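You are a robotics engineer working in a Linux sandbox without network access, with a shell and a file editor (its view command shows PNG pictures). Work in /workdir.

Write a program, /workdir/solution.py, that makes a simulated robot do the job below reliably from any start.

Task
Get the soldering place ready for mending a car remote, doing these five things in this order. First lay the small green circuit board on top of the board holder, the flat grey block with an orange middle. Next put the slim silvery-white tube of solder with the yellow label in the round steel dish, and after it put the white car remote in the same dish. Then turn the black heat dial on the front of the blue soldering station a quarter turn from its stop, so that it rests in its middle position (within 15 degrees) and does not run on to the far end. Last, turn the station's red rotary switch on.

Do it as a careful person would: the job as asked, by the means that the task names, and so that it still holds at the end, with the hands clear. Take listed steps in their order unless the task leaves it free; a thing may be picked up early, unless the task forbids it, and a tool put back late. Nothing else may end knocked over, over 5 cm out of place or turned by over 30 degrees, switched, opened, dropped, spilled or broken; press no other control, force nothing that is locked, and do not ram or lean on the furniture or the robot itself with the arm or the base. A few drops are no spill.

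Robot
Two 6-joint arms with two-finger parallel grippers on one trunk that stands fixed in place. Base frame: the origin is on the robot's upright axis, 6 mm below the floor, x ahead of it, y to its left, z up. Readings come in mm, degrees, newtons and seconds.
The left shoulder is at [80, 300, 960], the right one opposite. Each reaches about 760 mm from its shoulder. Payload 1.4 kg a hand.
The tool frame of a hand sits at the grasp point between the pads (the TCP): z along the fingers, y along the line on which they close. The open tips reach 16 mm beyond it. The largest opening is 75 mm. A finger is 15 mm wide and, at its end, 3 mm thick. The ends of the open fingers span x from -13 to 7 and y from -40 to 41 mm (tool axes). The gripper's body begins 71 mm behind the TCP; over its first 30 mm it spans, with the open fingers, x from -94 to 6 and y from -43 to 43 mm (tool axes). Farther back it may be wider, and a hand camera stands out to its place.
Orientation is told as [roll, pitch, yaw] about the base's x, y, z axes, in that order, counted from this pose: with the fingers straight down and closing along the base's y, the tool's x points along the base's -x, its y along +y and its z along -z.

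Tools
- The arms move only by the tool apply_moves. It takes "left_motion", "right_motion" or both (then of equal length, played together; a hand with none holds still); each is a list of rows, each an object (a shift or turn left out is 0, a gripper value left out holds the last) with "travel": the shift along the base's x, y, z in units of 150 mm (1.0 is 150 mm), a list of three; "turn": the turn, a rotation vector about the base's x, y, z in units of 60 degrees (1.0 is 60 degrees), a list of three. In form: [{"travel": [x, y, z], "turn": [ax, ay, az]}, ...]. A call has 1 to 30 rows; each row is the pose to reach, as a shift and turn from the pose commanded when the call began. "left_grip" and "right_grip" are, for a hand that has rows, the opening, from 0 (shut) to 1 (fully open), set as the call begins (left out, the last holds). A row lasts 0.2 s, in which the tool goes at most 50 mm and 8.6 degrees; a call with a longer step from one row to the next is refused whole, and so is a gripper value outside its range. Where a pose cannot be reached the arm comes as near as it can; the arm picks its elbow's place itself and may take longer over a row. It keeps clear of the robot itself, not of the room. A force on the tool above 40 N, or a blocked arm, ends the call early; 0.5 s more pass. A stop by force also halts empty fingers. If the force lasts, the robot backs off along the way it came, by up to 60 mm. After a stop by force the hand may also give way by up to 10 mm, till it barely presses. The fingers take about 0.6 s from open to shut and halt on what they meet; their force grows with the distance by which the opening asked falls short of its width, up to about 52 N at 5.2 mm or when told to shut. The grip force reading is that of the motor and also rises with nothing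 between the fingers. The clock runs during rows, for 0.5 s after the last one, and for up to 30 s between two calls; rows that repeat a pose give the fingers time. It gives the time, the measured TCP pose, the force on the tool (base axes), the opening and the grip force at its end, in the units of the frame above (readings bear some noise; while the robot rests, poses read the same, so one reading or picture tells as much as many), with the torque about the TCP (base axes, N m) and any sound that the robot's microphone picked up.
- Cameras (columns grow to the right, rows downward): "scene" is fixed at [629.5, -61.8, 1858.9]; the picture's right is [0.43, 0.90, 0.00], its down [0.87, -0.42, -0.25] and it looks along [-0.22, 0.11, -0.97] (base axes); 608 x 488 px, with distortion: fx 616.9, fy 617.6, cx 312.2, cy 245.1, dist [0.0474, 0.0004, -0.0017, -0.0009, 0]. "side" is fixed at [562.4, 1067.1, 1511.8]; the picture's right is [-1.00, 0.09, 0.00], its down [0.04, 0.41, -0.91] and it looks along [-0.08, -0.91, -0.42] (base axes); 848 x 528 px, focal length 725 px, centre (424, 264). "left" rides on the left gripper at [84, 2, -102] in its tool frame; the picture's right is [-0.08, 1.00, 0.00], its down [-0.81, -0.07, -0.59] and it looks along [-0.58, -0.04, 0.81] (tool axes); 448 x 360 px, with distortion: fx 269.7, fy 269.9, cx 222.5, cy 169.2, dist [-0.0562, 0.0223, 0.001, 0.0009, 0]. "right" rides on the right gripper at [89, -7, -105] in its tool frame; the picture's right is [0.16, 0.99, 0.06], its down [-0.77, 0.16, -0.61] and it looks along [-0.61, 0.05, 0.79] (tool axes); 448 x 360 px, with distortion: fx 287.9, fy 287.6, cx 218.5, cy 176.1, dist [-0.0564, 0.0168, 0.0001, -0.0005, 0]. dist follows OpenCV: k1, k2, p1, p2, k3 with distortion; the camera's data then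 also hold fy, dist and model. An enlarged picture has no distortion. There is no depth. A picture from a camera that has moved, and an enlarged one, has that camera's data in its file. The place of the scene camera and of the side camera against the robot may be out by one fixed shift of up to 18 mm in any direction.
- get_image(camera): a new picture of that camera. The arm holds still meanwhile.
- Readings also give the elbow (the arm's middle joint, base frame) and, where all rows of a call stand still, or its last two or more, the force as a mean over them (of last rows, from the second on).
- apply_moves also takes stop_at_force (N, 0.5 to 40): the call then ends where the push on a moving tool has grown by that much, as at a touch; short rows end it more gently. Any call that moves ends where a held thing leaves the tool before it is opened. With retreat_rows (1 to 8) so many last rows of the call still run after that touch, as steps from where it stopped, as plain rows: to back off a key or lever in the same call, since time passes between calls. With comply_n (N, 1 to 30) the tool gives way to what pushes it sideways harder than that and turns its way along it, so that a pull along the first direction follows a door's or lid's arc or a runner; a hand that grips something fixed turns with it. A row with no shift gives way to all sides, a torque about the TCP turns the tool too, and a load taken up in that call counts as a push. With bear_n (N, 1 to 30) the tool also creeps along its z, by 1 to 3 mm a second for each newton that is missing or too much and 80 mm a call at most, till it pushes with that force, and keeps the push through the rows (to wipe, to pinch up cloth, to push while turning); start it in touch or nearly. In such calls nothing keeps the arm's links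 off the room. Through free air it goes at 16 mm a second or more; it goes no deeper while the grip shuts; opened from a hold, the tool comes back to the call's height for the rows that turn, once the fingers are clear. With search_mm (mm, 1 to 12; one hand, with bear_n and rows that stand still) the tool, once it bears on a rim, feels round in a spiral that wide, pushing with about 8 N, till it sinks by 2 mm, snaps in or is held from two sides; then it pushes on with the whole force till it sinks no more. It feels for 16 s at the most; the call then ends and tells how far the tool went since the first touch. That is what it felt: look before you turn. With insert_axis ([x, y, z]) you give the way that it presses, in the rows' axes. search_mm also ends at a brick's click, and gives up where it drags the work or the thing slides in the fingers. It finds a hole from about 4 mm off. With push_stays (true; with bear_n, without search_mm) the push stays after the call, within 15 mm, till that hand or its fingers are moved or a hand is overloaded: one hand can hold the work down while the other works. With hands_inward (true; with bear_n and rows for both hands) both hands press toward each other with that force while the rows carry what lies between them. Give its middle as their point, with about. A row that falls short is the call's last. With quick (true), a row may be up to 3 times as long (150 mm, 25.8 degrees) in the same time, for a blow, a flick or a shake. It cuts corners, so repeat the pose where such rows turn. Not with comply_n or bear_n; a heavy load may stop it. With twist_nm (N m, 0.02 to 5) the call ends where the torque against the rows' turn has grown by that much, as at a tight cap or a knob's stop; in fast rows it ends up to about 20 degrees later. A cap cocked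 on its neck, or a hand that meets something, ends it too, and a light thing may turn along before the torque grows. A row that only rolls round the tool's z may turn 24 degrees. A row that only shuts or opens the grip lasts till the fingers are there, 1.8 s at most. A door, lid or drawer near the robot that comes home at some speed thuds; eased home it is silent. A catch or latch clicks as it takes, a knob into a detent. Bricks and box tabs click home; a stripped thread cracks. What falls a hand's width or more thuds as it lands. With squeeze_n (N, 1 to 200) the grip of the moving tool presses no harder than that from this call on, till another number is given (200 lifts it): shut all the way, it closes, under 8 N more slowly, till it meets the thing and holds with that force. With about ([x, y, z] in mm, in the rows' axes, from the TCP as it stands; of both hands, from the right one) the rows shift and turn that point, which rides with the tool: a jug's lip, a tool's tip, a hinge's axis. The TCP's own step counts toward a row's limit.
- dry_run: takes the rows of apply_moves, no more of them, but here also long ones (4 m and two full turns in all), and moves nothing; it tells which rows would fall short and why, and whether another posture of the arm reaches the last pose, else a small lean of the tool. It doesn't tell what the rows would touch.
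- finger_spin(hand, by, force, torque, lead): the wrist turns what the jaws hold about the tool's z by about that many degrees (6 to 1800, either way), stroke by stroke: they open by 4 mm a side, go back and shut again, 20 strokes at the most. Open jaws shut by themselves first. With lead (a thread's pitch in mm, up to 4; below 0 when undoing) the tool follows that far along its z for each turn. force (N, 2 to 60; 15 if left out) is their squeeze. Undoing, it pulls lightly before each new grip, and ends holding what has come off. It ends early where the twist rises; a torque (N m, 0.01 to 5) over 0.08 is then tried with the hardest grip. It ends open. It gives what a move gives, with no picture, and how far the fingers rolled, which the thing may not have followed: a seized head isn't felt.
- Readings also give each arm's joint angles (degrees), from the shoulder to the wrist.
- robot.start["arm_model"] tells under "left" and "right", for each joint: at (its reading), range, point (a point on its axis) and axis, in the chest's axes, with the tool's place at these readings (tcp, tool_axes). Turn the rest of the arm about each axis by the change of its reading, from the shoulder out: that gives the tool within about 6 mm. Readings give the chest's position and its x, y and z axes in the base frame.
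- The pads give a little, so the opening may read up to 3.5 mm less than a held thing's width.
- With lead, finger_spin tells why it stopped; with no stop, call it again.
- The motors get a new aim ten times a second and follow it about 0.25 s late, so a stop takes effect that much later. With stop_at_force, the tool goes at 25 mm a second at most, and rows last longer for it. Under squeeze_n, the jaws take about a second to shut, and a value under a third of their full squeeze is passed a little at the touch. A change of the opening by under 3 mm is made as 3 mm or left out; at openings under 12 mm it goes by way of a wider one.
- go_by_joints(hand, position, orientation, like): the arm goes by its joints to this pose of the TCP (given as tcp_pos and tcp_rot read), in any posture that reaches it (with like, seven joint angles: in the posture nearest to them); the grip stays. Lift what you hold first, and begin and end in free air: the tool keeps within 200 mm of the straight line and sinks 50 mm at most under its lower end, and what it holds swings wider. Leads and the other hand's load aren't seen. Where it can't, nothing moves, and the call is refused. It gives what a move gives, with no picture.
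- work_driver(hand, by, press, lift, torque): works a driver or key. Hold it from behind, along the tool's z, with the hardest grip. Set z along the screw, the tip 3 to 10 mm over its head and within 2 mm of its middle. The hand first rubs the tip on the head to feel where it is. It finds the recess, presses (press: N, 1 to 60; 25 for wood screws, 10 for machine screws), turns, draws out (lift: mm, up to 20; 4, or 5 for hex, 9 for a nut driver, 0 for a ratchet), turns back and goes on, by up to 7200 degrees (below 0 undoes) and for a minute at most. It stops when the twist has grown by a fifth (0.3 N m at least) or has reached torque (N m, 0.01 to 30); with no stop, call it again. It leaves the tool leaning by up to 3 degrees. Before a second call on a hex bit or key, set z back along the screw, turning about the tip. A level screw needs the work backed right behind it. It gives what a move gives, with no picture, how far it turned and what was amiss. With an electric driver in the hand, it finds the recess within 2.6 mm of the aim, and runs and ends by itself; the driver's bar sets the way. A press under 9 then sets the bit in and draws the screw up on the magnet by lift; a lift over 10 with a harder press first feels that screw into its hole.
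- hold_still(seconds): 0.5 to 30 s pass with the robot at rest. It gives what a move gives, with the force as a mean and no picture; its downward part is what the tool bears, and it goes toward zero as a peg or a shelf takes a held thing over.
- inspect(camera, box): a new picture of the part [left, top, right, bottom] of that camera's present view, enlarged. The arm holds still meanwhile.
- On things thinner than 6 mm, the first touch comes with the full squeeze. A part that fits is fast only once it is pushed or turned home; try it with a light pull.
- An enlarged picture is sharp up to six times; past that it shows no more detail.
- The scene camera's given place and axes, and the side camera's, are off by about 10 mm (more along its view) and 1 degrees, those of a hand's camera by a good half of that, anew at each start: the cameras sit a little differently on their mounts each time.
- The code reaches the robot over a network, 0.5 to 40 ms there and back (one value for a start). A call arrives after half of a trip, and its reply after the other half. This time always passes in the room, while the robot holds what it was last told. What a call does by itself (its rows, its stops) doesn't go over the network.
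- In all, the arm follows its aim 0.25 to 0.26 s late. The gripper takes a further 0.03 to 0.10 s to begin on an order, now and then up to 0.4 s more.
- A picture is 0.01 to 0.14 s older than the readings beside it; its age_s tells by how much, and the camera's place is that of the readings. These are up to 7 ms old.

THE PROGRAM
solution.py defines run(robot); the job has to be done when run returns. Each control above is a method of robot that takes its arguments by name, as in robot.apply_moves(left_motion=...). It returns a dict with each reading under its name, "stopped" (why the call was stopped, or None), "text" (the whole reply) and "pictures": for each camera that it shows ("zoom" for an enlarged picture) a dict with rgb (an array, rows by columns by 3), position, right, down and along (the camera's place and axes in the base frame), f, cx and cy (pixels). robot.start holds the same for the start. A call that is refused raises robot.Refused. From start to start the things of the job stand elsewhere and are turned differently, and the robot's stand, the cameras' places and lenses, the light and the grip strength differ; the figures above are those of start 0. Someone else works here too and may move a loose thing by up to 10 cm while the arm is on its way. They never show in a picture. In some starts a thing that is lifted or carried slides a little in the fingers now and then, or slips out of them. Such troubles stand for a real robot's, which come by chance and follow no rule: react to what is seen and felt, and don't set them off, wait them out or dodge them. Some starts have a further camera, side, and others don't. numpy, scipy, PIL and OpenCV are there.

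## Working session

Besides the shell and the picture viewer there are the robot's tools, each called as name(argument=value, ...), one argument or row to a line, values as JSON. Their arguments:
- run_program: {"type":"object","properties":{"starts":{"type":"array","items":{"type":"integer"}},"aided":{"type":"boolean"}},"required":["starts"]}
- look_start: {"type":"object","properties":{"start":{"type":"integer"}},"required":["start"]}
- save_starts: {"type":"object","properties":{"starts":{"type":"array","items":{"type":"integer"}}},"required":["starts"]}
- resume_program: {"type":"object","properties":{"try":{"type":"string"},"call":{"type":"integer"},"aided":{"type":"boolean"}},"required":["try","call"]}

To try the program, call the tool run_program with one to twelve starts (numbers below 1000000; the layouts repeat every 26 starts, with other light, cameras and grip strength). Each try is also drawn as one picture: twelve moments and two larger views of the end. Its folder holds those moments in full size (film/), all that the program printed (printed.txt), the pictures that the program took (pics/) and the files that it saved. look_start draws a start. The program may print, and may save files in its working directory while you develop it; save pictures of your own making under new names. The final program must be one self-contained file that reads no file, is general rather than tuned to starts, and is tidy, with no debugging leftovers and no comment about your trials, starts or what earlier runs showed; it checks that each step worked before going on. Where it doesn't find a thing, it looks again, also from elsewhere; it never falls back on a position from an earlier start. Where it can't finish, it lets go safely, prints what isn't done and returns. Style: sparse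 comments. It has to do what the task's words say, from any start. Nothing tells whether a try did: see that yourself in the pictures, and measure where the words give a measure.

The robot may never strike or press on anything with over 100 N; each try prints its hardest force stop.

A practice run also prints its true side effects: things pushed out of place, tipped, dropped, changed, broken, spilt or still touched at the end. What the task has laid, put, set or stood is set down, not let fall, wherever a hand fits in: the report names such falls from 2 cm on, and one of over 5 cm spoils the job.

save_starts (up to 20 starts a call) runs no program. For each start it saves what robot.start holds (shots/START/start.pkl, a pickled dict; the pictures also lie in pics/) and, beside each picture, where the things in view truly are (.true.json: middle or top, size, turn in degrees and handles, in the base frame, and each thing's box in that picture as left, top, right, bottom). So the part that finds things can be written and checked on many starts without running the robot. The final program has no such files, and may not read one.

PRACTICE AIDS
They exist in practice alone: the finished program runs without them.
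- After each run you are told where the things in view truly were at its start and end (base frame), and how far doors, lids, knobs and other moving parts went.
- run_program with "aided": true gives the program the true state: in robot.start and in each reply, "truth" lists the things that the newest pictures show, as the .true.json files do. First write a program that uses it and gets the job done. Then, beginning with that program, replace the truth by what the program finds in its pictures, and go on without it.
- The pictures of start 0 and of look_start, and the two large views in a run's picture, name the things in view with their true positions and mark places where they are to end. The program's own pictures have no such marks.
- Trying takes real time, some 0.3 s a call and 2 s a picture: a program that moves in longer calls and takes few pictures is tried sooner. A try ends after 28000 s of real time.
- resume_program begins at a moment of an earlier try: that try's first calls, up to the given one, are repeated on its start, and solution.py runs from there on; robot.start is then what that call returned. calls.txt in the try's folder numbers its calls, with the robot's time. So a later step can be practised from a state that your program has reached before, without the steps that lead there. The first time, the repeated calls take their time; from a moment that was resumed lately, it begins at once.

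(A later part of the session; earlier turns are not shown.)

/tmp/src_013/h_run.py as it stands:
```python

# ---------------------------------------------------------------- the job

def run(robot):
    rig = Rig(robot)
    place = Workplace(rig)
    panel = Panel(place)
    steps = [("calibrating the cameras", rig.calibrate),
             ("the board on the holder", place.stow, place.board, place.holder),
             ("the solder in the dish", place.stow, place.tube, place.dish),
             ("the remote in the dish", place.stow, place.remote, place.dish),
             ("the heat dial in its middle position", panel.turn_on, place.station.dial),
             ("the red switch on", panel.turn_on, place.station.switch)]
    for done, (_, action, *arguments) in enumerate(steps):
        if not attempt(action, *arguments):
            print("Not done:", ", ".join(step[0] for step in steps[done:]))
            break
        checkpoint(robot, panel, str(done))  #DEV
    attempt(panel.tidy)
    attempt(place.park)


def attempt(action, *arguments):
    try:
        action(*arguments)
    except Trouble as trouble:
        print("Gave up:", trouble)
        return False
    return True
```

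```bash
cd /workdir && cat src/e_vision.py
```

```text
# ---------------------------------------------------------------- finding things

def ramp(*values):
    """Soft 'and' of conditions, each given as a signed margin: from -1 (no) to 1 (yes)."""
    return np.clip(np.minimum.reduce(values), -1, 1)


def is_green(tone):
    return ramp((-tone[..., 1] - 0.18) / 0.12, (tone[..., 2] - 0.05) / 0.08)


def is_orange(tone):
    return ramp((tone[..., 1] - 0.3) / 0.08, (tone[..., 2] - 0.27) / 0.1)


def is_red(tone):
    return ramp((tone[..., 1] - 0.5) / 0.15, (tone[..., 1] - tone[..., 2] - 0.45) / 0.15)


def is_blue(tone):
    return ramp((-tone[..., 1] - tone[..., 2] - 0.25) / 0.1, (-tone[..., 2] - 0.03) / 0.05)


def is_yellow(tone):
    return ramp((tone[..., 2] - tone[..., 1] - 0.22) / 0.07, (tone[..., 0] + 0.25) / 0.15, (0.2 - np.abs(tone[..., 1])) / 0.07)


def is_grey(tone):
    return ramp((0.21 - np.abs(tone[..., 1] + tone[..., 2])) / 0.07, (0.25 - np.abs(tone[..., 1])) / 0.07)


def is_white(tone):
    grey = ramp(is_grey(tone), (tone[..., 0] + 0.4) / 0.15)
    return np.where(grey > 0, grey * np.clip(0.35 + 2 * tone[..., 0], 0.35, 1), grey)


def is_bright(tone):
    return ramp(is_grey(tone) + 0.5, (tone[..., 0] - 0.22) / 0.1)


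class Evidence:
    """Per-pixel votes for a colour, summed quickly within outlines."""

    def __init__(self, votes):
        self.sums = np.cumsum(np.pad(votes, ((0, 0), (1, 1))), 1)

    def spans(self, pixels, rows):
        start = cv2.convexHull(pixels.astype(np.float32))[:, 0]
        edge = np.roll(start, 1, 0) - start
        share = (rows[:, None] - start[:, 1]) / (edge[:, 1] + 1e-6)
        crossing, hit = start[:, 0] + share * edge[:, 0], (share >= 0) & (share <= 1)
        return np.where(hit, crossing, 1e9).min(1), np.where(hit, crossing, -1e9).max(1)

    def total(self, rows, left, right):
        ends = np.clip(np.array([left, np.maximum(left, right)]) + 0.5, 0, self.sums.shape[1] - 2)
        whole, part = ends.astype(int), ends % 1
        sums = self.sums[rows, whole] * (1 - part) + self.sums[rows, whole + 1] * part
        return float(np.sum(sums[1] - sums[0]))

    def within(self, first, second=None):
        """The votes in the convex hull of some pixels, or in the union of two such hulls."""
        heights = first[:, 1] if second is None else np.r_[first[:, 1], second[:, 1]]
        rows = np.arange(max(int(heights.min()), 0), min(int(heights.max()) + 1, len(self.sums)))
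        one = self.spans(first, rows)
        if second is None:
            return self.total(rows, *one)
        two = self.spans(second, rows)
        both = np.maximum(one[0], two[0]), np.minimum(one[1], two[1])
        return self.total(rows, *one) + self.total(rows, *two) - self.total(rows, *both)


def hull_area(pixels):
    return cv2.contourArea(cv2.convexHull(pixels.astype(np.float32)))


def climb(score, start, steps):
    for scale in (1.0, 0.4):
        options = {"initial_simplex": np.r_[[start], start + scale * np.diag(steps)], "xatol": 0.05, "fatol": np.inf}
        start = minimize(lambda values: -score(values), start, method="Nelder-Mead", options=options).x
    return start


Fit = namedtuple("Fit", "quality foot yaw size")


class Thing:
    """A loose thing as an upright rounded box whose coloured part reaches from low to high above its foot."""

    name, usual_size, corner, low, high, height = "", (0, 0), 0, 0, 0, 0
    hollow, grey, wire = False, True, 0.0

    def __init__(self):
        self.size, self.foot, self.yaw = np.array(self.usual_size, float), None, 0.0

    def colour(self, tone):
        return is_white(tone)

    def core(self, tone):
        return self.colour(tone)

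    def outline(self, foot, yaw, size, margin=0.0, heights=None):
        arc = heading(np.linspace(0, 90, 9 if self.corner > 20 else 4) + np.arange(0, 360, 90)[:, None])
        radius = min(self.corner, size.min() / 2)
        ring = (np.sign(arc.mean(1, keepdims=True)) * np.r_[size / 2 - radius, 0] + (radius + margin) * arc).reshape(-1, 3)
        return foot + np.concatenate([ring + z * UP for z in heights or (self.low, self.high)]) @ about("z", yaw).T

    def hull(self):
        return self.outline(self.foot, self.yaw, self.size, heights=(0, self.height))

    def holds(self):
        """Tool poses in the thing's own frame that pinch it from above, with widths and a cost."""
        turned, lean, bank = box_corners(self.turns, range(-30, 49, 6), self.banks).T
        axes, widths = hand_axes(turned, lean, 0 * lean, bank), np.where(turned % 180 == 0, self.size[1], self.size[0])
        x, y, z = axes[:, 2].T
        tip_height = self.tip_height + np.maximum(7 * x, -6 * x) + (widths / 2 + 3) * np.abs(y)
        pad = self.height / 2 * UP + np.clip(60 * x / self.height, -4.5, 4.5)[:, None] * axes[..., 0]
        points = pad + ((tip_height - pad[:, 2]) / z - TIP)[:, None] * axes[..., 2]
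        return points, axes, widths, 0.25 * np.abs(lean) + 0.04 * bank ** 2 + np.abs(bank) + 20 * (turned % 180 > 0)

    def candidates(self, view, level):
        """Places and headings of patches that have this thing's colour and size."""
        corner = np.r_[GrainMap.CORNER, level + self.high]
        votes, inside = view.plan(np.where(view.hidden, -1, self.core(view.tone)).astype(np.float32), corner, GrainMap.SHAPE, 1.0)
        mask = morph(ndimage.binary_fill_holes(morph(inside & (votes > 0), cv2.MORPH_CLOSE, 3)), cv2.MORPH_OPEN, 3)
        for contour in cv2.findContours(mask.astype(np.uint8), cv2.RETR_EXTERNAL, cv2.CHAIN_APPROX_NONE)[0]:
            middle, size, yaw = cv2.minAreaRect(contour[..., ::-1].copy())
            if np.all(np.abs(np.sort(size)[::-1] - self.usual_size) < 7 + 0.17 * np.array(self.usual_size)):
                yield np.r_[corner[:2] + middle, level], yaw + 90 * (size[1] > size[0])

    def fit(self, view, foot, yaw, sized=False):
        """Fits the silhouette near a guess; gives how well it stands out (up to 1), foot, heading and size."""
        votes, shown = self.colour(view.tone), 1.0 - view.hidden
        holes, _ = ndimage.label((votes <= 0) & ~view.hidden)
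        small = np.bincount(holes.ravel()) < 0.5 * hull_area(view.project(self.outline(foot, yaw, self.size)))
        votes = np.where((holes > 0) & small[holes] & ~morph(view.wood, cv2.MORPH_OPEN, 4), 1, votes)
        evidence, agree, seen = Evidence(votes * shown), Evidence((votes > 0) * shown), Evidence(shown)
        alike = Evidence(((votes > 0) | (is_blue(view.tone) > 0)) * shown)

        def unpack(values):
            return foot + np.r_[values[:2], 0], yaw + values[2], np.abs(self.size + values[3:]) if sized else self.size

        best = unpack(climb(lambda values: evidence.within(view.project(self.outline(*unpack(values)))),
                            np.zeros(3 + 2 * sized), [3, 3, 4] + [2, 2] * sized))
        inner, outer = view.project(self.outline(*best)), view.project(self.outline(*best, margin=7))
        if seen.within(inner) < 0.3 * hull_area(inner) + 1 or np.any(np.abs(best[2] / self.usual_size - 1) > 0.3):
            return Fit(0.0, *best)
        around = (alike.within(outer) - alike.within(inner)) / (seen.within(outer) - seen.within(inner) + 1)
        return Fit(agree.within(inner) / seen.within(inner) - 0.5 * around, *best)

    def search(self, view, level):
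        return [self.fit(view, *candidate) for candidate in self.candidates(view, level)]

    def adopt(self, *fits):
        """Takes the best of some fits as where the thing is; False if none is good."""
        best = max(fits, key=lambda fit: fit.quality, default=None)
        if best is None or best.quality < 0.85 or self.foot is not None and np.linalg.norm(best.foot - self.foot) > 4: print('   fit', self.name, *[np.round(v, 2) for v in best or ()], best and self.foot is not None and (best.foot - self.foot).round(1))  #DEV
        if best is None or best.quality < 0.68:
            return False
        self.foot, self.yaw, self.size = best.foot, self.yaw + wrap(best.yaw - self.yaw, 180), best.size
        return True


class Board(Thing):
    name, usual_size, corner, low, high, height = "circuit board", (44, 26), 5, 0, 1.8, 3
    grey, turns, banks, tip_height, press = False, [0, 90, 180, 270], [0], 0.0, 3.5

    def colour(self, tone):
        return is_green(tone)


class Holder(Thing):
    """Found by its orange tray."""

    name, usual_size, corner, low, high, height = "board holder", (56, 39), 1, 14, 22, 24
    grey, laden, floor = False, False, 19.0

    def colour(self, tone):
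        return np.maximum(is_orange(tone), is_green(tone)) if self.laden else is_orange(tone)

    def hull(self):
        return self.outline(self.foot, self.yaw, self.size * [1.82, 2.12], heights=(0, self.height))


class Tube(Thing):
    """Its heading points to the end from which the solder wire sticks out."""

    name, usual_size, corner, low, high, height = "solder tube", (80, 16), 3, 1, 15, 16
    turns, banks, tip_height, press, wire = [0, 180], range(-32, 33, 8), 1.5, 1.0, 35.0

    def colour(self, tone):
        return np.maximum(is_white(tone), is_yellow(tone))

    def core(self, tone):
        return np.maximum(is_bright(tone), is_yellow(tone))

    def hull(self):
        return np.r_[super().hull(), [self.foot + (self.size[0] / 2 + self.wire) * heading(self.yaw)]]

    def face_wire(self, view):
        logs = np.log(blur(view.rgb, 0.6) + 4)
        along, across = np.meshgrid(np.arange(6, self.wire - 5), np.arange(-5, 5.1, 0.25), indexing="ij")
        strip = np.dstack([along + self.size[0] / 2, across, 0 * along + self.height / 2])
        ridges = []
        for yaw in (self.yaw, self.yaw + 180):
            pixels = view.project(self.foot + strip @ about("z", yaw).T).astype(np.float32)
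            profile = np.median(cv2.remap(logs, pixels, None, cv2.INTER_LINEAR), 0)
            ridge = profile[6:-6] - (profile[:-12] + profile[12:]) / 2
            ridges.append(np.max(np.abs(ridge.mean(1)) + 2 * (ridge[:, 2] - ridge[:, 0])
                                 - np.abs(profile[:-12] - profile[12:]).max(1)))
        self.yaw += 180 * (ridges[1] > ridges[0])
        if max(ridges) < 3 * min(ridges) + 0.1: print('   wire', np.round(ridges, 2), round(wrap(self.yaw)))  #DEV


class Remote(Thing):
    name, usual_size, corner, low, high, height = "car remote", (65, 34), 12, 2, 12, 14
    turns, banks, tip_height, press = [0, 180], [-6, 0, 6], 1.0, 0.5

    def core(self, tone):
        return is_bright(tone)


class Dish(Thing):
    name, usual_size, corner, low, high, height = "steel dish", (150, 150), 90, 43, 43, 46
    hollow, floor, floor_radius, slope, press = True, 14.0, 62.0, 15.0, 0.0

    def colour(self, tone):
        return is_grey(tone)

    def fit(self, view, foot, yaw, sized=False):
        return super().fit(view, foot, yaw)._replace(yaw=0.0)

    def holds(self):
        side, around, lean = box_corners([-1, 1], range(0, 360, 15), range(-24, 43, 6)).T
        axes = hand_axes(around - 90 * side, lean, 0 * lean, -side * self.slope)
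        wall = (self.size[0] / 2 - 3) * heading(around) + (self.high - 6) * UP
        return wall - 10 * axes[..., 2], axes, 0 * lean + 4.0, 0.5 * np.abs(lean)

    def candidates(self, view, level):
        corner, shape = np.r_[GrainMap.CORNER, level + self.high], tuple(n // 3 for n in GrainMap.SHAPE)
        steel = np.where(view.hidden, 0.5, (is_grey(view.tone) > 0) * np.clip(2 * view.tone[..., 0] + 2, 0, 1))
        steel, inside = view.plan(blur(steel, 1.5), corner, shape, 3.0)
        radius = 3 * np.hypot(*np.mgrid[-32:33, -32:33]) - self.size[0] / 2
        middle, ring = radius < -4, (radius > 5) & (radius < 20)
        score = cv2.filter2D(np.where(inside, steel, 0.5), -1, middle / middle.sum() - ring / ring.sum())
        if score.max() > 0.4:
            yield np.r_[corner[:2] + 3 * np.array(np.unravel_index(score.argmax(), shape)), level], 0.0

    def content(self, view, thing):
        """Fits a thing inside the dish by its four edges, as its colour does not stand out there."""
        grid = np.insert(np.moveaxis(np.mgrid[-80:81, -80:81], 0, -1), 2, 0, -1)
        light = np.log(blur(view.rgb, 1.2).mean(2) + 8)
        (length, width), fits = np.round(thing.size).astype(int), []
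        for yaw in np.arange(0.0, 180, 3):
            feet = self.foot + self.floor * UP + grid @ about("z", yaw).T
            image = cv2.remap(light, view.project(feet + 0.6 * thing.height * UP).astype(np.float32), None, cv2.INTER_LINEAR)
            along, across = np.abs(np.gradient(blur(image, 0.6)))
            ends = cv2.blur(cv2.dilate(np.clip(25 * (along - across), 0, 1), np.ones((5, 1))), (width // 2, 1))
            sides = cv2.blur(cv2.dilate(np.clip(25 * (across - along), 0, 1), np.ones((1, 3))), (1, length - 2 * thing.corner))
            edges = [np.roll(ends, k * (length // 2), 0) for k in (-1, 1)] + [np.roll(sides, k * (width // 2), 1) for k in (-1, 1)]
            score = blur((np.min(edges, 0) + np.mean(edges, 0)) / 2, 0.7) * (np.linalg.norm(grid, axis=-1) < 50)
            fits.append(Fit(score.max(), feet.reshape(-1, 3)[score.argmax()], yaw, thing.size))
        return max(fits, key=lambda fit: fit.quality)


class Knob:
    """A disc with a fin and a white mark. Axes: x into the panel, y to the left, z up; angles run clockwise."""

    DISC, FRONT = 9.0, 24.0

    def __init__(self, name, aside, radius, fin, mark, travel):
        self.name, self.middle, self.angle, self.travel = name, np.array([0.0, aside, 0.0]), 0.0, travel
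        self.thickness, self.length = fin
        ring = about("x", np.arange(0.0, 360, 15))[..., 2]
        self.disc = np.concatenate([(radius - cut) * ring - [out, 0, 0] for out, cut in ((0, 0), (self.DISC - 1, 0), (self.DISC, 1))])
        self.fin = np.concatenate([box_corners([-out], *np.outer(np.array(fin) / 2 - cut, [-1, 1]))
                                   for out, cut in ((self.DISC, 0.3), (self.FRONT - 1.3, 0.3), (self.FRONT, 1.3))])
        self.mark = box_corners([-self.FRONT - 0.3], [-1, 1], mark)

    def pixels(self, view, origin, yaw, angle):
        return [view.project(origin + (self.middle + part @ about("x", angle).T) @ about("z", yaw).T)
                for part in (self.disc, self.fin, self.mark)]

    def votes(self, view, evidence, origin, yaw, angle):
        *body, mark = self.pixels(view, origin, yaw, angle)
        return evidence[self].within(*body) + 8 * evidence["marks"].within(mark)


class Station:
    """The soldering station; its origin lies where the dial's axis meets the front panel."""

    name, hollow, KNOB_HEIGHT = "soldering station", False, 30.0
    BODY = np.r_[box_corners([0, 120], [-80, 22], [-24, 74]), box_corners([6, 114], [-86, 28], [-24, 74]),
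                 box_corners([6, 114], [-80, 22], [80])]

    def __init__(self):
        self.dial = Knob("heat dial", 0.0, 11.7, (7.3, 22.0), (2, 10), 180.0)
        self.switch = Knob("red switch", -58.0, 15.3, (8.0, 30.0), (3, 13), 90.0)
        self.knobs = [self.dial, self.switch]
        self.origin, self.yaw = None, 0.0

    def point(self, local):
        return self.origin + np.asarray(local, float) @ about("z", self.yaw).T

    def hull(self):
        return self.point(box_corners([-Knob.FRONT, 120], [-87, 29], [-self.KNOB_HEIGHT, 80]))

    def spot(self, view, level):
        """Finds the station by a red patch beside a blue one; False if there is none."""
        corner = np.r_[GrainMap.CORNER, level + self.KNOB_HEIGHT]
        colours = np.dstack([is_red(view.tone), is_blue(view.tone)]).astype(np.float32)
        votes, inside = view.plan(colours, corner, GrainMap.SHAPE, 1.0)
        score = blur(inside & (votes[..., 0] > 0), 10) * np.minimum(blur(inside & (votes[..., 1] > 0), 30), 0.05) / 0.05
        if score.max() < 0.25:
            return False
        self.origin = corner + np.r_[np.unravel_index(score.argmax(), score.shape), 0] + [10, 0, 0] - self.switch.middle
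        self.place(view)
        return True

    def evidence(self, view):
        tone, shown = view.tone, 1.0 - view.hidden
        logs, blue = np.log(blur(view.rgb, 0.7) + 4), is_blue(tone)
        logs -= np.median(logs[blue >= min(blue.max(), 0.5)], 0)
        black = ramp(-blue, (0.27 - tone[..., 1] - tone[..., 2]) / 0.08, (-0.15 - logs[..., 2]) / 0.2)
        scale = view.lens[0, 0] / np.linalg.norm(self.origin - view.place)
        marks = ramp((cv2.morphologyEx(logs.mean(2), cv2.MORPH_TOPHAT, disc(2.2 * scale)) - 0.5) / 0.2)
        votes = {self.dial: black, self.switch: is_red(tone), "marks": marks, "body": np.maximum(blue, 0) - view.wood}
        return {part: Evidence(vote * shown) for part, vote in votes.items()}

    def place(self, view):
        """Fits the heading by the whole body and then the place by the knobs, in a view from above."""
        evidence, switch = self.evidence(view), self.point(self.switch.middle)

        def unpack(values):
            return switch + np.r_[values[:2], 0] - about("z", values[2]) @ self.switch.middle, values[2]

        def knobs(values):
            return sum(weight * evidence[knob].within(*knob.pixels(view, *unpack(values), knob.angle)[:2])
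                       for knob, weight in zip(self.knobs, (0.2, 1)))

        def whole(values):
            origin, yaw = unpack(values)
            return knobs(values) + 0.3 * evidence["body"].within(view.project(origin + self.BODY @ about("z", yaw).T))

        best = climb(whole, max(box_corners([-6, 0, 6], [-6, 0, 6], range(-40, 41, 5)), key=whole), [2, 2, 2])
        best[:2] = climb(lambda values: knobs(np.r_[values, best[2]]), best[:2], [1, 1])
        self.origin, self.yaw = unpack(best)

    def sight(self, view, knob, reach):
        """Fits a knob in a near view. Gives how far off it seems, mostly along the panel, and its angle; or None."""
        evidence, shown = self.evidence(view), Evidence(1.0 - view.hidden)
        ray = (self.point(knob.middle) - view.place) @ about("z", self.yaw)
        across = np.linalg.svd([ray * [4, 1, 1]])[2][1:]

        def unpack(values):
            return self.point(values[:2] @ across), self.yaw, values[2]

        def score(values):
            return knob.votes(view, evidence, *unpack(values))

        steps = np.arange(-reach, reach + 1, 2.0)
        starts = [max(box_corners(steps, steps, [angle]), key=score) for angle in np.arange(0, knob.travel + 1, 45)]
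        best = max((climb(score, start, [1, 1, 10]) for start in starts), key=score)
        *body, mark = knob.pixels(view, *unpack(best))
        shares = evidence[knob].within(*body) / (shown.within(*body) + 50), evidence["marks"].within(mark) / (hull_area(mark) + 1)
        print('   sight', knob.name, ((unpack(best)[0] - self.origin)).round(1), best[2].round(), np.round(shares, 2))  #DEV
        angle = best[2] if shares[1] > 0.1 else knob.angle
        if shares[0] < 0.3 or abs(wrap(best[2] - angle, 180)) > 15 or np.abs(best[:2]).max() > 1.25 * reach:
            return None
        return unpack(best)[0] - self.origin, angle
```

```bash
cd /workdir && cat src/f_place.py
```

```text
# ---------------------------------------------------------------- knowing the workplace

class Workplace:
    """Where the things are, and the room that they leave."""

    def __init__(self, rig):
        self.rig, self.room = rig, Room(rig.bench)
        self.station, self.dish, self.holder = Station(), Dish(), Holder()
        self.board, self.tube, self.remote = Board(), Tube(), Remote()
        self.loose = [self.dish, self.holder, self.board, self.tube, self.remote]
        self.stowed, self.closeups = {}, {}

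    def park(self):
        for arm in self.rig.arms:
            arm.park(self.room)

    def survey(self, *wanted):
        """Looks over the bench with the arms out of the way; gives the things that it found."""
        self.park()
        overview, station = self.rig.scene_view(), self.station
        self.room, self.closeups = Room(self.rig.bench), {}
        self.room.read(overview)
        if not station.spot(overview, self.rig.bench) and station.origin is None:
            if not any(station.spot(view, self.rig.bench) for view in self.hand_views()):
                raise Trouble("the soldering station is nowhere to be seen")
            self.park()
        elif station in wanted:
            station.place(self.rig.scene_view(station.hull().mean(0), 105))
        self.room.enter(station)
        found = [station]
        for thing in self.loose:
            if thing not in self.stowed and self.find(thing, overview, thing in wanted):
                self.room.enter(thing)
                found.append(thing)
        self.room.read(overview, found)
        self.enter_stowed()
        return found

    def enter_stowed(self):
        for thing, (base, offset) in self.stowed.items():
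            thing.foot = base.foot + offset
            self.room.enter(thing)

    def aside(self, thing, point):
        """How far a point is, on the ground plan, from a thing that the room knows."""
        return self.room.distance(point * [1, 1, 0], {"bench", *self.room.blocks} - {thing.name})

    def in_dish(self, point):
        return self.dish.name in self.room.blocks and np.linalg.norm((point - self.dish.foot)[:2]) < self.dish.size[0] / 2

    def plausible(self, thing, point):
        if self.room.inland(point) < -5 or self.aside(self.station, point) < 0:
            return False
        return thing in (self.dish, self.board) or not self.in_dish(point)

    def level_at(self, thing, point):
        if thing in (self.holder, self.dish):
            return self.rig.bench
        return self.rig.bench + self.holder.low * (self.aside(self.holder, point) < 0) + self.dish.floor * self.in_dish(point)

    def clear_view(self, thing, view):
        """The view without the floor and the other things, from which a grey thing would not stand out."""
        if not thing.grey:
            return view
        beyond = self.room.inland(view.on_level(view.pixels(), self.rig.bench)) < 3
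        doubtful = (beyond & (is_bright(view.tone) < 0)).astype(np.uint8)
        for other in self.loose:
            if other is not thing and other.name in self.room.blocks and other not in self.stowed:
                pixels = view.project(other.hull())
                if np.abs(pixels).max() < 5000:
                    cv2.fillConvexPoly(doubtful, cv2.convexHull(pixels.astype(np.int32)), 1)
        view = view.moved(np.zeros(6))
        view.hidden = view.hidden | (doubtful > 0) & ~view.wood
        return view

    def fits(self, thing, view):
        return [fit for fit in thing.search(self.clear_view(thing, view), self.rig.bench) if self.plausible(thing, fit.foot)]

    def find(self, thing, overview, closely):
        fits = []
        if thing.foot is not None:
            again = thing.fit(self.clear_view(thing, overview), thing.foot, thing.yaw)
            if self.plausible(thing, again.foot):
                if not closely and again.quality > 0.55 and np.linalg.norm(again.foot - thing.foot) < 5:
                    return True
                fits.append(again)
        for guess in sorted(fits + self.fits(thing, overview), key=lambda fit: -fit.quality)[:3]:
            if guess.quality < 0.3:
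                break
            view = self.rig.scene_view(guess.foot, thing.size[0] / 2 + 50)
            foot = np.r_[guess.foot[:2], self.level_at(thing, guess.foot)]
            if thing.adopt(thing.fit(self.clear_view(thing, view), foot, guess.yaw, sized=thing is self.holder)):
                if thing.wire:
                    thing.face_wire(view)
                self.closeups[thing] = view
                return True
        return False

    def confirm(self, thing, view):
        """Refines a thing's place by a hand's view; False, and no change, if it is not about there."""
        fit = thing.fit(self.clear_view(thing, view), thing.foot, thing.yaw)
        change, ray = fit.foot - thing.foot, unit(thing.foot - view.place) * [1, 1, 0]
        print('   confirm', thing.name, round(fit.quality, 2), (fit.foot - thing.foot).round(1), round(fit.yaw - thing.yaw, 1))  #DEV
        if fit.quality < 0.6 or np.linalg.norm(change) > 10 + 6 * thing.hollow or abs(fit.yaw - thing.yaw) > 10:
            return False
        thing.foot = thing.foot + (0.2 if thing.hollow else 0.8) * (change - ray * (change @ ray))
        return True

    def recognise(self, thing, view):
        """Looks for a thing anywhere in a view."""
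        if not thing.adopt(*self.fits(thing, view)):
            return False
        self.room.enter(thing)
        self.enter_stowed()
        return True

    def hand_views(self):
        """Pictures from the hands as they tour the bench."""
        for arm in self.rig.arms:
            for pose in self.rig.survey_poses(arm):
                arm.travel(self.room, *pose, gap=FULL_GAP, margin=40)
                yield self.rig.placed_view(arm)
            arm.park(self.room)

    def seek(self, thing):
        for view in self.hand_views():
            if self.recognise(thing, view):
                self.closeups[thing] = view
                return self.park()
        raise Trouble(f"the {thing.name} is nowhere to be seen")

    def rests_on(self, thing, base):
        view = self.closeups[base]
        if base.hollow:
            return thing.adopt(base.content(view, thing))
        fit = thing.fit(view, base.foot + base.floor * UP, base.yaw)
        return np.linalg.norm((fit.foot - base.foot)[:2]) < 11 and thing.adopt(fit)

    def stow(self, thing, base):
        """Puts a thing on or in a base, trying again until the cameras show it there."""
        mover, released = Mover(self, thing), False
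        for tries_left in range(9, -1, -1):
            found = self.survey(thing, base)
            if base not in found:
                self.seek(base)
            if (thing not in found or not base.hollow) and self.rests_on(thing, base):
                break
            if released and base.hollow and thing not in found:
                break
            if not tries_left:
                raise Trouble(f"the {thing.name} could not be brought to the {base.name}")
            if thing not in found:
                self.seek(thing)
            released = mover.move_to(base)
            self.holder.laden = True
        self.stowed[thing] = base, thing.foot - base.foot
        self.enter_stowed()


# ---------------------------------------------------------------- moving things

Spots = namedtuple("Spots", "feet yaws costs hover")


class Mover:
    """Moves one thing by one of its holds."""

    HOVER, PLAY, SQUEEZE, GOOD = 45.0, 16.0, 32.0, 70.0

    def __init__(self, place, thing):
        self.place, self.rig, self.thing = place, place.rig, thing
        self.points, self.axes, self.widths, self.awkward = thing.holds()
        self.arm, self.hold, self.doubted = None, 0, np.zeros(3)

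    def pose(self, foot, yaw, hold):
        return foot + (about("z", yaw) @ self.points[hold][..., None])[..., 0], about("z", yaw) @ self.axes[hold]

    def costs(self, spots, play):
        """What it costs to hold the thing at each spot, by arm, spot and hold."""
        point, axes = self.pose(spots.feet[:, None], spots.yaws[:, None], slice(None))
        costs = np.full((2,) + point.shape[:2], np.inf)
        for arm, cost in zip(self.rig.arms, costs):
            usable = arm.reaches(point - 4 * UP, axes) & arm.reaches(point + spots.hover * UP, axes)
            for width in np.unique(self.widths):
                some = usable & (self.widths == width)
                clear, free = (self.place.room.clearance(arm, point[some], axes[some], width + play, touching, [self.thing.name])
                               for touching in (["bench", "leads", Tube.name, Holder.name], ["bench"]))
                stretch = np.maximum(30 - inverse(arm.sign, point[some], axes[some])[1], 0)
                cost[some] = (0.5 * stretch + 2 * np.maximum(12 - clear, 0) + 25 * np.maximum(3 - clear, 0)
                              + 4 * np.clip(3 - free, 0, 6) * (play == self.PLAY))
        return costs + spots.costs[:, None] + self.awkward / 2

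    def here(self):
        return Spots(self.thing.foot[None], np.array([self.thing.yaw]), np.zeros(1), self.HOVER)

    def spots_on(self, base):
        if base is None:
            return self.bench_spots()
        if base.hollow:
            return self.dish_spots(base)
        return Spots(np.array([base.foot + (base.height + 1.5) * UP] * 2), base.yaw + np.array([0.0, 180]), np.zeros(2), 28.0)

    def dish_spots(self, dish):
        """Places on the dish's floor that are clear of its wall and of what lies there."""
        thing, yaws = self.thing, np.arange(0.0, 360, 15)
        others = [other for other, (base, _) in self.place.stowed.items() if base is dish]
        if not others:
            across = heading(yaws + 90)
            feet = dish.foot - thing.wire / 2 * heading(yaws) + 12 * np.sign(across[:, :1] + 0.01) * across
            return Spots(feet + dish.floor * UP, yaws, 0 * yaws, dish.height + 10.0)
        offsets = box_corners(range(-44, 45, 4), range(-44, 45, 4), [0, 9])
        rim = np.r_[thing.outline(np.zeros(3), 0, thing.size, heights=(0,)),
                    box_corners([-12, 0, 12], [-thing.size[1] / 2 - 5, thing.size[1] / 2 + 5], [0])]
        rims = offsets[:, None] + (rim @ about("z", -yaws))[:, None]
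        margins = [dish.floor_radius + 2 - np.linalg.norm(rims, axis=-1)] + [self.place.aside(other, dish.foot + rims) for other in others]
        costs = 2.5 * offsets[:, 2] - 4 * np.min(margins, (0, -1))
        yaw, offset = np.unravel_index(np.argsort(costs, None)[:240], costs.shape)
        return Spots(dish.foot + offsets[offset] + dish.floor * UP, yaws[yaw], costs[yaw, offset] - costs.min(), dish.height + 10.0)

    def bench_spots(self):
        room = self.place.room
        feet = box_corners(range(360, 621, 20), range(-240, 241, 20), [room.bench])
        space = np.minimum(room.distance(feet, ["bench", self.thing.name]), room.inland(feet))
        costs = 3 * np.maximum(self.thing.size[0] / 2 + self.thing.wire / 2 + 10 - space, 0)
        chosen = []
        for k in np.argsort(costs + 0.05 * (feet[:, 0] + np.abs(feet[:, 1]))):
            if len(chosen) < 8 and all(np.linalg.norm(feet[k] - feet[other]) > 50 for other in chosen):
                chosen.append(k)
        index, yaws = box_corners(chosen, range(0, 360, 30)).T
        return Spots(feet[index.astype(int)], yaws, costs[index.astype(int)], 25.0)

    def plan(self, base):
        """Chooses arm and hold. Gives None, or a spot where the thing must be put down for a new grasp."""
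        start, end = self.costs(self.here(), self.PLAY)[:, 0], self.costs(self.spots_on(base), 6).min(1)
        total, relay = start + end, None
        if total.min() > self.GOOD:
            spots = self.bench_spots()
            halfway = self.costs(spots._replace(hover=self.HOVER), self.PLAY)
            both = start[:, None] + halfway + (halfway + end[:, None]).min((0, 2))[:, None]
            print('   relay', both.min().round(), 'direct', total.min().round())  #DEV
            if both.min() + 20 < total.min():
                k = both.min((0, 2)).argmin()
                total, relay = both[:, k], Spots(spots.feet[k:k + 1], spots.yaws[k:k + 1], np.zeros(1), spots.hover)
        if total.min() > 6 * self.GOOD:
            raise Trouble(f"no arm can take the {self.thing.name} to the {base.name}")
        side, self.hold = np.unravel_index(total.argmin(), total.shape)
        self.arm = self.rig.arms[side]
        print('plan', self.thing.name, self.arm.side, 'cost', total.min().round(), 'z', self.axes[self.hold][:, 2].round(2), relay and (relay.feet.round(), relay.yaws))  #DEV
        return relay

    def holding(self):
        return -6 < self.arm.gap - self.widths[self.hold] < 4

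    def pick(self, lift=24.0):
        arm, thing, room = self.arm, self.thing, self.place.room
        point, axes = self.pose(thing.foot, thing.yaw, self.hold)
        if not arm.travel(room, point + self.HOVER * UP, axes, gap=FULL_GAP):
            return False
        if not self.place.confirm(thing, self.rig.placed_view(arm)) and np.linalg.norm(thing.foot - self.doubted) > 3:
            self.doubted = thing.foot
            return False
        point, axes = self.pose(thing.foot, thing.yaw, self.hold)
        above = point + min(thing.height + 6, 22) * UP
        if arm.glide((above, axes), step=10, gap=self.widths[self.hold] + self.PLAY):
            arm.settle(above, axes, 1.5, 2)
            if arm.glide((point - thing.press * UP, axes), step=5) and np.linalg.norm(arm.pose()[0] - point) < 7:
                arm.grip(0, 7, squeeze_n=self.SQUEEZE)
        print('   shut', arm.gap, (arm.pose()[0] - point).round(1))  #DEV
        if self.holding() and not arm.adrift:
            hull = (thing.hull() - point) @ axes
            arm.load = np.insert(np.r_[hull, (hull + hull.mean(0)) / 2], 3, 1.0, 1)
            del room.blocks[thing.name]
            arm.rise(lift)
        if self.holding() and len(arm.load):
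            return True
        self.awkward += 15 * (np.linalg.norm(self.axes - self.axes[self.hold], axis=(1, 2)) < 0.35)
        return False

    def carry(self, spots):
        """Takes the thing to just above the best of some spots; gives that spot, or None."""
        costs = self.costs(spots, 6)[self.rig.arms.index(self.arm), :, self.hold]
        print('   carry cost', costs.min().round())  #DEV
        if costs.min() > 6 * self.GOOD:
            return None
        spot = spots.feet[costs.argmin()], spots.yaws[costs.argmin()]
        point, axes = self.pose(*spot, self.hold)
        for _ in range(2):
            if self.holding() and self.arm.travel(self.place.room, point + spots.hover * UP, axes, margin=12):
                return spot
        return None

    def carry_to(self, base):
        """Carries the thing over its base and follows the base if that has been moved."""
        start, trusted = self.arm.pose(), False
        for _ in range(4):
            spot, foot = self.carry(self.spots_on(base)), base.foot
            if spot is None:
                return None
            view = self.rig.placed_view(self.arm)
            if self.place.confirm(base, view) or trusted:
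                return spot[0] + base.foot - foot, spot[1]
            if not self.place.recognise(base, view):
                self.arm.travel(self.place.room, start[0] + 30 * UP, start[1])
                if not (self.holding() and self.place.recognise(base, self.rig.scene_view())):
                    return None
                trusted = np.linalg.norm(base.foot - foot) < 5
        return None

    def set_down(self, foot, yaw, sink):
        arm = self.arm
        point, axes = self.pose(foot, yaw, self.hold)
        if arm.glide((point + 8 * UP, axes), step=10):
            arm.settle(point + 8 * UP, axes, 1.5, 2)
            arm.glide((point - sink * UP, axes), step=4)
        print('   set down', (arm.pose()[0] - point).round(1), arm.gap)  #DEV
        self.thing.foot, self.thing.yaw = foot, yaw

    def let_go(self):
        arm = self.arm
        arm.load = np.zeros((0, 4))
        arm.grip(max(arm.gap + 9, 14), 4)
        arm.rise(self.rig.bench + 80 - arm.pose()[0][2])

    def move_to(self, base):
        """One attempt, which may end with the thing on the bench. True if it was released on the base."""
        relay, arrived = self.plan(base), False
        if self.pick():
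            spot = self.carry(relay) if relay else self.carry_to(base)
            arrived = bool(spot) and not relay and self.holding()
            spot = spot or self.carry(self.bench_spots()) or self.carry(self.here())
            if spot and self.holding():
                self.set_down(*spot, 0 if arrived and not base.hollow else 2)
            elif self.holding():
                self.arm.rise(self.rig.bench + TIP - self.arm.pose()[0][2], stop_at_force=15)
        self.let_go()
        return arrived

    def shift_costs(self, offsets):
        """What it costs to shift the thing by each offset without turning it, by arm, offset and hold."""
        thing, room = self.thing, self.place.room
        ways = thing.foot + np.linspace(0, 1, 5)[:, None, None] * offsets
        space = room.distance(ways, ["bench", "leads", thing.name, Tube.name, Remote.name]) - thing.size[0] / 2
        free = (space.min(0) >= np.minimum(space[0], 8)) & (room.inland(ways[-1]) >= min(room.inland(thing.foot), 50))
        spots = Spots(ways[-1], np.full(len(offsets), thing.yaw), np.where(free, 0, np.inf), 20.0)
        return self.costs(self.here(), self.PLAY) + self.costs(spots, self.PLAY)

    def shift(self, offset):
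        """Slides the thing a little way over the bench."""
        costs = self.shift_costs(offset[None])[:, 0]
        print('shift', self.thing.name, offset.round(), 'cost', costs.min().round())  #DEV
        if costs.min() > 6 * self.GOOD:
            raise Trouble(f"the {self.thing.name} cannot be shifted")
        side, self.hold = np.unravel_index(costs.argmin(), costs.shape)
        self.arm = self.rig.arms[side]
        if self.pick(5.0) and not self.arm.adrift and self.arm.haul(offset, step=30.0):
            self.arm.relax()
            self.thing.foot = self.thing.foot + offset
        self.let_go()
```

```bash
cd /workdir && cat src/g_knobs.py src/h_run.py; cat dev/e11.py; cat dev/out.sh
```

```text
# ---------------------------------------------------------------- working the knobs

NEAR_PANEL = [Station.name, Dish.name, Tube.name, Remote.name, "leads"]


def crowding(clear):
    return np.where(clear < 0, 1e4, 0.5 * np.maximum(11 - clear, 0) ** 2 + 30 * np.maximum(3 - clear, 0))


class Stroke:
    """The directions from which an arm can pinch a knob's fin while that goes through some angles and places.

    With an even quarter the fingers lie on the fin's faces, with an odd one on its ends.
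    """

    HEADS, PITCHES = np.meshgrid(np.arange(-40, 41, 5.0), np.arange(10.5, 49, 1.5), indexing="ij")
    SWAY = np.add.outer([2.0, 0, 2], [1.5, 0.5, 0, 0.5, 1.5])
    BACK, TILTS = 19.0, ((12, 34), (10, 28))

    def __init__(self, place, arm, knob, quarter, angles, offsets, unfinished):
        station = place.station
        self.arm, self.knob, self.dish, self.ends = arm, knob, place.dish, quarter % 2
        self.span = (knob.thickness, knob.length)[self.ends]
        self.opening = self.span + (12, 17)[self.ends]
        self.unfinished, self.way = unfinished, offsets[-1] - offsets[0]
        self.kind, self.pulls = (knob, arm, quarter, bool(self.way.any())), self.way[0] < 0
        fin = about("x", angles - 90 * quarter)[:, None, None]
        z = hand_axes(self.HEADS, 90 - self.PITCHES)[..., 2] + 0 * fin[..., 2]
        y = unit(unit(fin[..., 1] - z * np.sum(z * fin[..., 1], -1, keepdims=True)) + unit(np.cross(fin[..., 2], z)))
        x = np.cross(y, z)
        lead = (self.span / 2 + 2) * np.abs(y[..., :1]) + 6.5 * np.abs(x[..., :1])
        middle, deepest = ((4.5, 12.0), (9.0, 18.5))[self.ends]
        local = knob.middle + [middle - Knob.FRONT, 0, 0] + z * ((deepest - middle - lead) / z[..., :1] - TIP) + x
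        self.points = station.point(local) + offsets[:, None, None]
        self.axes = about("z", station.yaw) @ np.stack([x, y, z], -1)
        tilt, rake = np.degrees(np.arcsin([np.abs(y[..., 0]), -x[..., 0]]))
        tilt[0] += 8 * (not self.ends)
        easy_tilt, most_tilt = (6, 14.5) if self.pulls else self.TILTS[self.ends]
        self.usable = (tilt < most_tilt) & (rake > -25) & (rake < 43 - 18 * np.abs(x[..., 1]))
        self.usable &= arm.reaches(self.points, self.axes, 1, 2)
        points, axes = self.points[self.usable], self.axes[self.usable]
        middles, radii = arm.balls(points, axes, self.opening)
        middles, self.radii = middles[:, radii > 6], np.tile(radii[radii > 6], 2)
        self.middles = np.concatenate([middles, middles - self.BACK * axes[:, None, :, 2]], 1)
        above = self.middles[..., 2] - place.room.bench - self.radii
        clear = np.minimum(place.room.distance(self.middles, ["bench", *NEAR_PANEL]) - self.radii, 2.5 * above + 2)
        stretch = np.maximum(14 - inverse(arm.sign, points, axes)[1], 0)
        self.costs = (40 + 35 * self.pulls) * (np.maximum(tilt - easy_tilt, 0) / (most_tilt - easy_tilt)) ** 3 + 1e4 * ~self.usable
        self.costs += 0.05 * self.ends * np.maximum(np.abs(rake) - 10, 0) ** 2
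        self.costs[self.usable] += crowding(clear.min(1)) + 0.15 * stretch ** 2

    def totals(self, dish_foot):
        """The least cost of getting to each step in each direction."""
        off = self.middles - dish_foot
        clear = block_distance(np.hypot(off[..., 0], off[..., 1]) - self.dish.size[0] / 2, off[..., 2] - self.dish.height)
        totals = self.costs.copy()
        totals[self.usable] += crowding((clear - self.radii).min(1) - 1)
        for step in range(1, len(totals)):
            totals[step] += ndimage.grey_erosion(totals[step - 1], structure=-self.SWAY, mode="nearest")
        return totals + self.unfinished[:, None, None]

    def cost(self, dish_foot):
        return self.totals(dish_foot).min()

    def poses(self):
        totals = self.totals(self.dish.foot)
        steps = [np.unravel_index(totals.argmin(), totals.shape)]
        while steps[0][0]:
            step, head, pitch = steps[0]
            near = np.pad(totals[step - 1], ((1, 1), (2, 2)), constant_values=np.inf)[head:head + 3, pitch:pitch + 5]
            row, column = np.unravel_index((near + self.SWAY).argmin(), near.shape)
            steps.insert(0, (step - 1, head + row - 1, pitch + column - 2))
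        print('   stroke', self.arm.side, self.knob.name, 'ends' * self.ends, totals.min().round(), [(int(self.HEADS[s[1:]]), int(self.PITCHES[s[1:]])) for s in steps])  #DEV
        return [(self.points[step], self.axes[step]) for step in steps]


class Panel:
    """Turns the knobs. Where the hand does not fit in or reach, it first shifts the dish or draws the station nearer."""

    ON, LIMIT, KEEP_DISH, KEEP_STATION, SLEW = 90.0, 2000.0, 42.0, 32.0, 0.003

    def __init__(self, place):
        self.place, self.rig, self.station, self.dish = place, place.rig, place.station, place.dish
        self.displaced = {self.dish: np.zeros(3), self.station: np.zeros(3)}
        self.mover = Mover(place, place.dish)
        self.failures, self.turned = Counter(), 0.0

    def feasible(self, strokes):
        return [stroke for stroke in strokes if stroke.cost(np.zeros(3)) < self.LIMIT]

    def turns(self, knob, offset):
        """Strokes that take a knob over the hump between two detents; the nearer to the next one, the better."""
        strokes = []
        for (quarter, head_start), arm in itertools.product([(0, 8), (1, 0), (1, -9), (2, 8)], self.rig.arms):
            angles = np.linspace(knob.angle + head_start * np.sign(self.ON - knob.angle), self.ON, 11)
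            short = np.abs(angles - self.ON) + min(head_start, 0)
            unfinished = np.where(short < 0.42 * abs(self.ON - knob.angle), 0.04 * short ** 2 - min(head_start, 0), 1e4)
            unfinished += (80 + unfinished) * self.failures[knob, arm, quarter, False]
            if abs(angles[0] - 90 * quarter) < 110:
                strokes.append(Stroke(self.place, arm, knob, quarter, angles, offset[None], unfinished))
        return self.feasible(strokes)

    def drags(self, offset):
        strokes, offsets = [], np.linspace(0, 1, 4)[:, None] * offset
        for knob, quarter, arm in itertools.product(self.station.knobs, range(-1, 3), self.rig.arms):
            already_set = knob is self.station.dial and knob.angle > 45
            lever = self.station.point(knob.middle - [Knob.FRONT, 0, 0]) - self.station.point(Station.BODY.mean(0))
            askew = self.turned + self.SLEW * np.cross(lever, offset)[2]
            unfinished = np.r_[[1e4] * 3, 20 * already_set + 0.3 * askew ** 2 + 80 * self.failures[knob, arm, quarter, True]]
            if abs(knob.angle - 90 * quarter) < 110:
                strokes.append(Stroke(self.place, arm, knob, quarter, np.full(4, knob.angle), offsets, unfinished))
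        return self.feasible(strokes)

    def plan_room(self):
        """The cheapest offsets of dish and station with which the knobs can be turned."""
        knobs = [knob for knob in self.station.knobs if knob.angle != self.ON]
        lengths, angles = np.r_[[[0, 0]], box_corners([20, 38, 60, 80, 100, 130], range(0, 360, 30))].T
        shifts = lengths[:, None] * heading(angles)
        must_return = np.linalg.norm(shifts + self.displaced[self.dish], axis=1) > self.KEEP_DISH - 3
        efforts = np.r_[0, (35 + 0.4 * lengths + 90 * must_return + 0.3 * self.mover.shift_costs(shifts).min((0, 2)))[1:]]
        best = self.LIMIT, None, None
        for distance, aside in [(0, 0), *itertools.product(range(20, 101, 10), (-15, 10))]:
            pull, effort = -distance * heading(aside), (45 + 1.2 * distance) * (distance > 0)
            if effort > best[0]:
                break
            if distance and self.place.room.distance(self.station.hull() + pull, ["bench", *NEAR_PANEL]).min() < 8:
                continue
            groups = [self.turns(knob, pull) for knob in knobs] + ([self.drags(pull)] if distance else [])
            floors = [min((stroke.cost(np.zeros(3)) for stroke in group), default=np.inf) for group in groups]
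            apart = self.place.aside(self.station, self.dish.foot + shifts - pull) - self.dish.size[0] / 2
            for k in np.argsort(efforts):
                total = effort + efforts[k] + sum(floors) + crowding(apart[k] - 8) * (distance + k > 0)
                for group, floor in zip(groups, floors):
                    if total < best[0]:
                        total += min(stroke.cost(self.dish.foot + shifts[k]) for stroke in group) - floor
                if total < best[0]:
                    best = total, shifts[k], pull
        print('room', *[v is not None and np.round(v) for v in best])  #DEV
        if best[1] is None:
            raise Trouble("no hand can get at the station's knobs")
        return best[1:]

    def track(self, action, *arguments):
        """Runs an action and notes how far it has displaced dish and station."""
        before, yaw = {thing: thing.hull().mean(0) for thing in self.displaced}, self.station.yaw
        action(*arguments)
        if self.dish not in self.place.survey(self.dish, self.station):
            self.place.seek(self.dish)
        self.turned += self.station.yaw - yaw
        for thing in self.displaced:
            self.displaced[thing] += (thing.hull().mean(0) - before[thing]) * [1, 1, 0]
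        print('   displaced', *[v[:2].round() for v in self.displaced.values()], self.station.origin.round(), round(self.station.yaw), [(t['now'], t['pivot'], round(bearing(t['axis']))) for n, t in self.rig.robot.truth.items() if n.endswith(('heat dial', 'station switch'))])  #DEV

    def aim(self, arm, knob, reach):
        """Reads a knob's angle, and corrects the arm's calibration by where its camera sees the knob."""
        view = self.rig.hand_view(arm, self.station.point(knob.middle - [Knob.FRONT / 2, 0, 0]), 45)
        found = self.station.sight(view, knob, reach)
        if found is not None:
            arm.shift, angle = arm.shift - found[0], found[1]
            knob.angle = 90.0 * round(angle / 90) if abs(wrap(angle, 90)) < 11 else angle
        return found is not None

    def pinch(self, stroke, point, axes):
        """Brings the fingers onto the fin from above and shuts them; False if they do not hold it."""
        arm, knob, angle, inward = stroke.arm, stroke.knob, stroke.knob.angle, axes[:, 2]
        self.rig.placed_view(arm)
        if not self.aim(arm, knob, 12) or abs(knob.angle - angle) > 15:
            return False
        before = point - Stroke.BACK * inward
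        if not (arm.glide((before + 20 * UP, axes), (before, axes), step=8) and self.aim(arm, knob, 8)):
            return False
        arm.settle(before, axes, 1.5, 2)
        for tries_left in range(3, -1, -1):
            if not arm.glide((point, axes), step=5):
                break
            self.aim(arm, knob, 4)
            arm.settle(point, axes, 1.2, 2)
            arm.relax()
            if tries_left and np.linalg.norm(arm.pose()[0] - point) > 5:
                continue
            arm.grip(0, 7, squeeze_n=200 if stroke.ends or stroke.pulls else 35)
            print('   pinched', arm.gap, (arm.pose()[0] - point).round(1))  #DEV
            if arm.adrift or arm.gap < stroke.span + 6.5 or stroke.ends:
                return not arm.adrift and arm.gap > stroke.span - 5
            arm.grip(stroke.opening)
            point = point - 3 * inward
        return False

    def work(self, strokes):
        """Runs the best of some strokes and reads the knob's angle after it."""
        stroke = min(strokes, key=lambda stroke: stroke.cost(self.dish.foot), default=None)
        if stroke is None or stroke.cost(self.dish.foot) > self.LIMIT:
            return
        arm, knob, ((point, axes), *poses) = stroke.arm, stroke.knob, stroke.poses()
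        self.failures[stroke.kind] += 1
        if not arm.travel(self.place.room, point - 30 * axes[:, 2] + 40 * UP, axes, gap=stroke.opening):
            return
        if self.pinch(stroke, point, axes):
            start = arm.pose()[0]
            if not stroke.way.any():
                arm.glide(*poses, step=6)
            elif arm.haul(stroke.way, 3.5 * stroke.pulls):
                self.station.origin = self.station.origin + (arm.pose()[0] - start) * [1, 1, 0]
                self.failures[stroke.kind] -= np.linalg.norm(arm.pose()[0] - start) > 10
            print('   worked', arm.gap, (arm.pose()[0] - poses[-1][0]).round(1), turn_between(poses[-1][1], arm.pose()[1]).round(1))  #DEV
        arm.relax()
        arm.grip(stroke.opening + 4)
        point, axes = arm.pose()
        arm.glide((point - Stroke.BACK * axes[:, 2], axes), (point - 30 * axes[:, 2] + 30 * UP, axes), step=8)
        arm.grip(FULL_GAP)
        self.aim(arm, knob, 12)

    def turn_on(self, knob):
        """Brings a knob to a quarter turn from its stop."""
        self.track(self.place.park)
        for tries_left in range(10, -1, -1):
            if knob.angle == self.ON:
                return
            if not tries_left:
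                raise Trouble(f"the {knob.name} does not turn")
            shift, pull = self.plan_room()
            if shift.any():
                self.track(self.mover.shift, shift)
            else:
                self.track(self.work, self.drags(pull) if pull.any() else self.turns(knob, pull))

    def tidy(self):
        """Puts back what had to be moved far."""
        for _ in range(4):
            if np.linalg.norm(self.displaced[self.station]) > self.KEEP_STATION:
                ways = (self.drags(-share * self.displaced[self.station]) for share in (1.0, 0.85, 0.7, 0.5))
                self.track(self.work, next((strokes for strokes in ways if any(
                    stroke.cost(self.dish.foot) < 200 for stroke in strokes)), []))
        for _ in range(4):
            if np.linalg.norm(self.displaced[self.dish]) > self.KEEP_DISH:
                ways = box_corners(*[range(-24, 25, 8)] * 2, [0])
                costs = self.mover.shift_costs(ways - self.displaced[self.dish]).min((0, 2)) + 2 * np.linalg.norm(ways, axis=1)
                self.track(self.mover.shift, ways[costs.argmin()] - self.displaced[self.dish])
        for thing, offset in self.displaced.items():
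            if np.linalg.norm(offset) > 48:
                raise Trouble(f"the {thing.name} is not back in its place")


    def finish(self):
        """Tidies up; pushing the station back by a knob must not have turned that."""
        self.tidy()
        for knob in self.station.knobs:
            if knob.angle != self.ON:
                self.turn_on(knob)
                self.tidy()


# ---------------------------------------------------------------- the job

def run(robot):
    def attempt(action, *arguments):
        try:
            action(*arguments)
        except (Trouble, robot.Refused) as trouble:
            print("Gave up:", trouble)
            return False
        return True

    rig = Rig(robot)
    place = Workplace(rig)
    panel = Panel(place)
    steps = [("calibrating the cameras", rig.calibrate),
             ("the board on the holder", place.stow, place.board, place.holder),
             ("the solder in the dish", place.stow, place.tube, place.dish),
             ("the remote in the dish", place.stow, place.remote, place.dish),
             ("the heat dial in its middle position", panel.turn_on, place.station.dial),
             ("the red switch on", panel.turn_on, place.station.switch),
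             ("leaving all in its place", panel.finish)]
    for done, (_, *step) in enumerate(steps):
        if not attempt(*step):
            print("Not done:", ", ".join(name for name, *_ in steps[done:]))
            attempt(panel.tidy)
            break
        checkpoint(robot, panel, str(done))  #DEV
    attempt(place.park)
def experiment(robot):
    import glob
    T=lambda:[(t['centre'],t['yaw'],t['tilt']) for n,t in robot.truth.items() if n in('remote circuit board','board holder')]
    for ck in glob.glob('/workdir/runs/021*/'):
        log=pickle.load(open(ck+'log.pkl','rb')) if ck[-4:-1] in('151','145','142','148') else []
        if any(o.get('right_tcp_pos')==robot.start['right_tcp_pos'] and o.get('left_tcp_pos')==robot.start['left_tcp_pos'] for n,kw,o in log): break
    P=restore(robot,ck+'ckpt_1.pkl');pl=P.place
    for a in P.rig.arms: a.read(robot.start)
    robot.get_image(camera='scene');print(ck,T())
    m=Mover(pl,pl.board);c=m.costs(m.spots_on(pl.holder),6);side,k,m.hold=np.unravel_index(c.argmin(),c.shape);arm=P.rig.arms[side]
    point,axes=m.pose(pl.holder.foot+21*UP,pl.holder.yaw+180*k,m.hold)
    arm.travel(pl.room,point+28*UP,axes,gap=0);P.rig.placed_view(arm)
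    arm.glide((point+8*UP,axes),step=10);arm.settle(point+8*UP,axes,1.5,2);arm.glide((point-2*UP,axes),step=4)
    print('touch',arm.pose()[0]-point,axes[:,2])
    arm.play([arm.joints(point,axes)+arm.lead_for(-4*UP)]*2);print('press',arm.pose()[0]-point)
    robot.get_image(camera='right');print(T())
    for a0 in range(0,450,90):
        arm.play([arm.joints(point+4*heading(a),axes)+arm.lead_for(-4*UP+2*heading(a+45)) for a in range(a0,a0+90,30)])
        robot.get_image(camera='right');print(a0,arm.pose()[0]-point,T())
    arm.relax();arm.rise(60);pl.park();P.rig.scene_view(pl.holder.foot,78);print(T())
#!/bin/bash
for r in "$@"; do echo "== $r"; grep -v '^$' /workdir/runs/$r/printed.txt | tr -s ' ' | sed 's/\[ /[/g;s/, /,/g;s/\.0\b//g' | cut -c1-200; done
```

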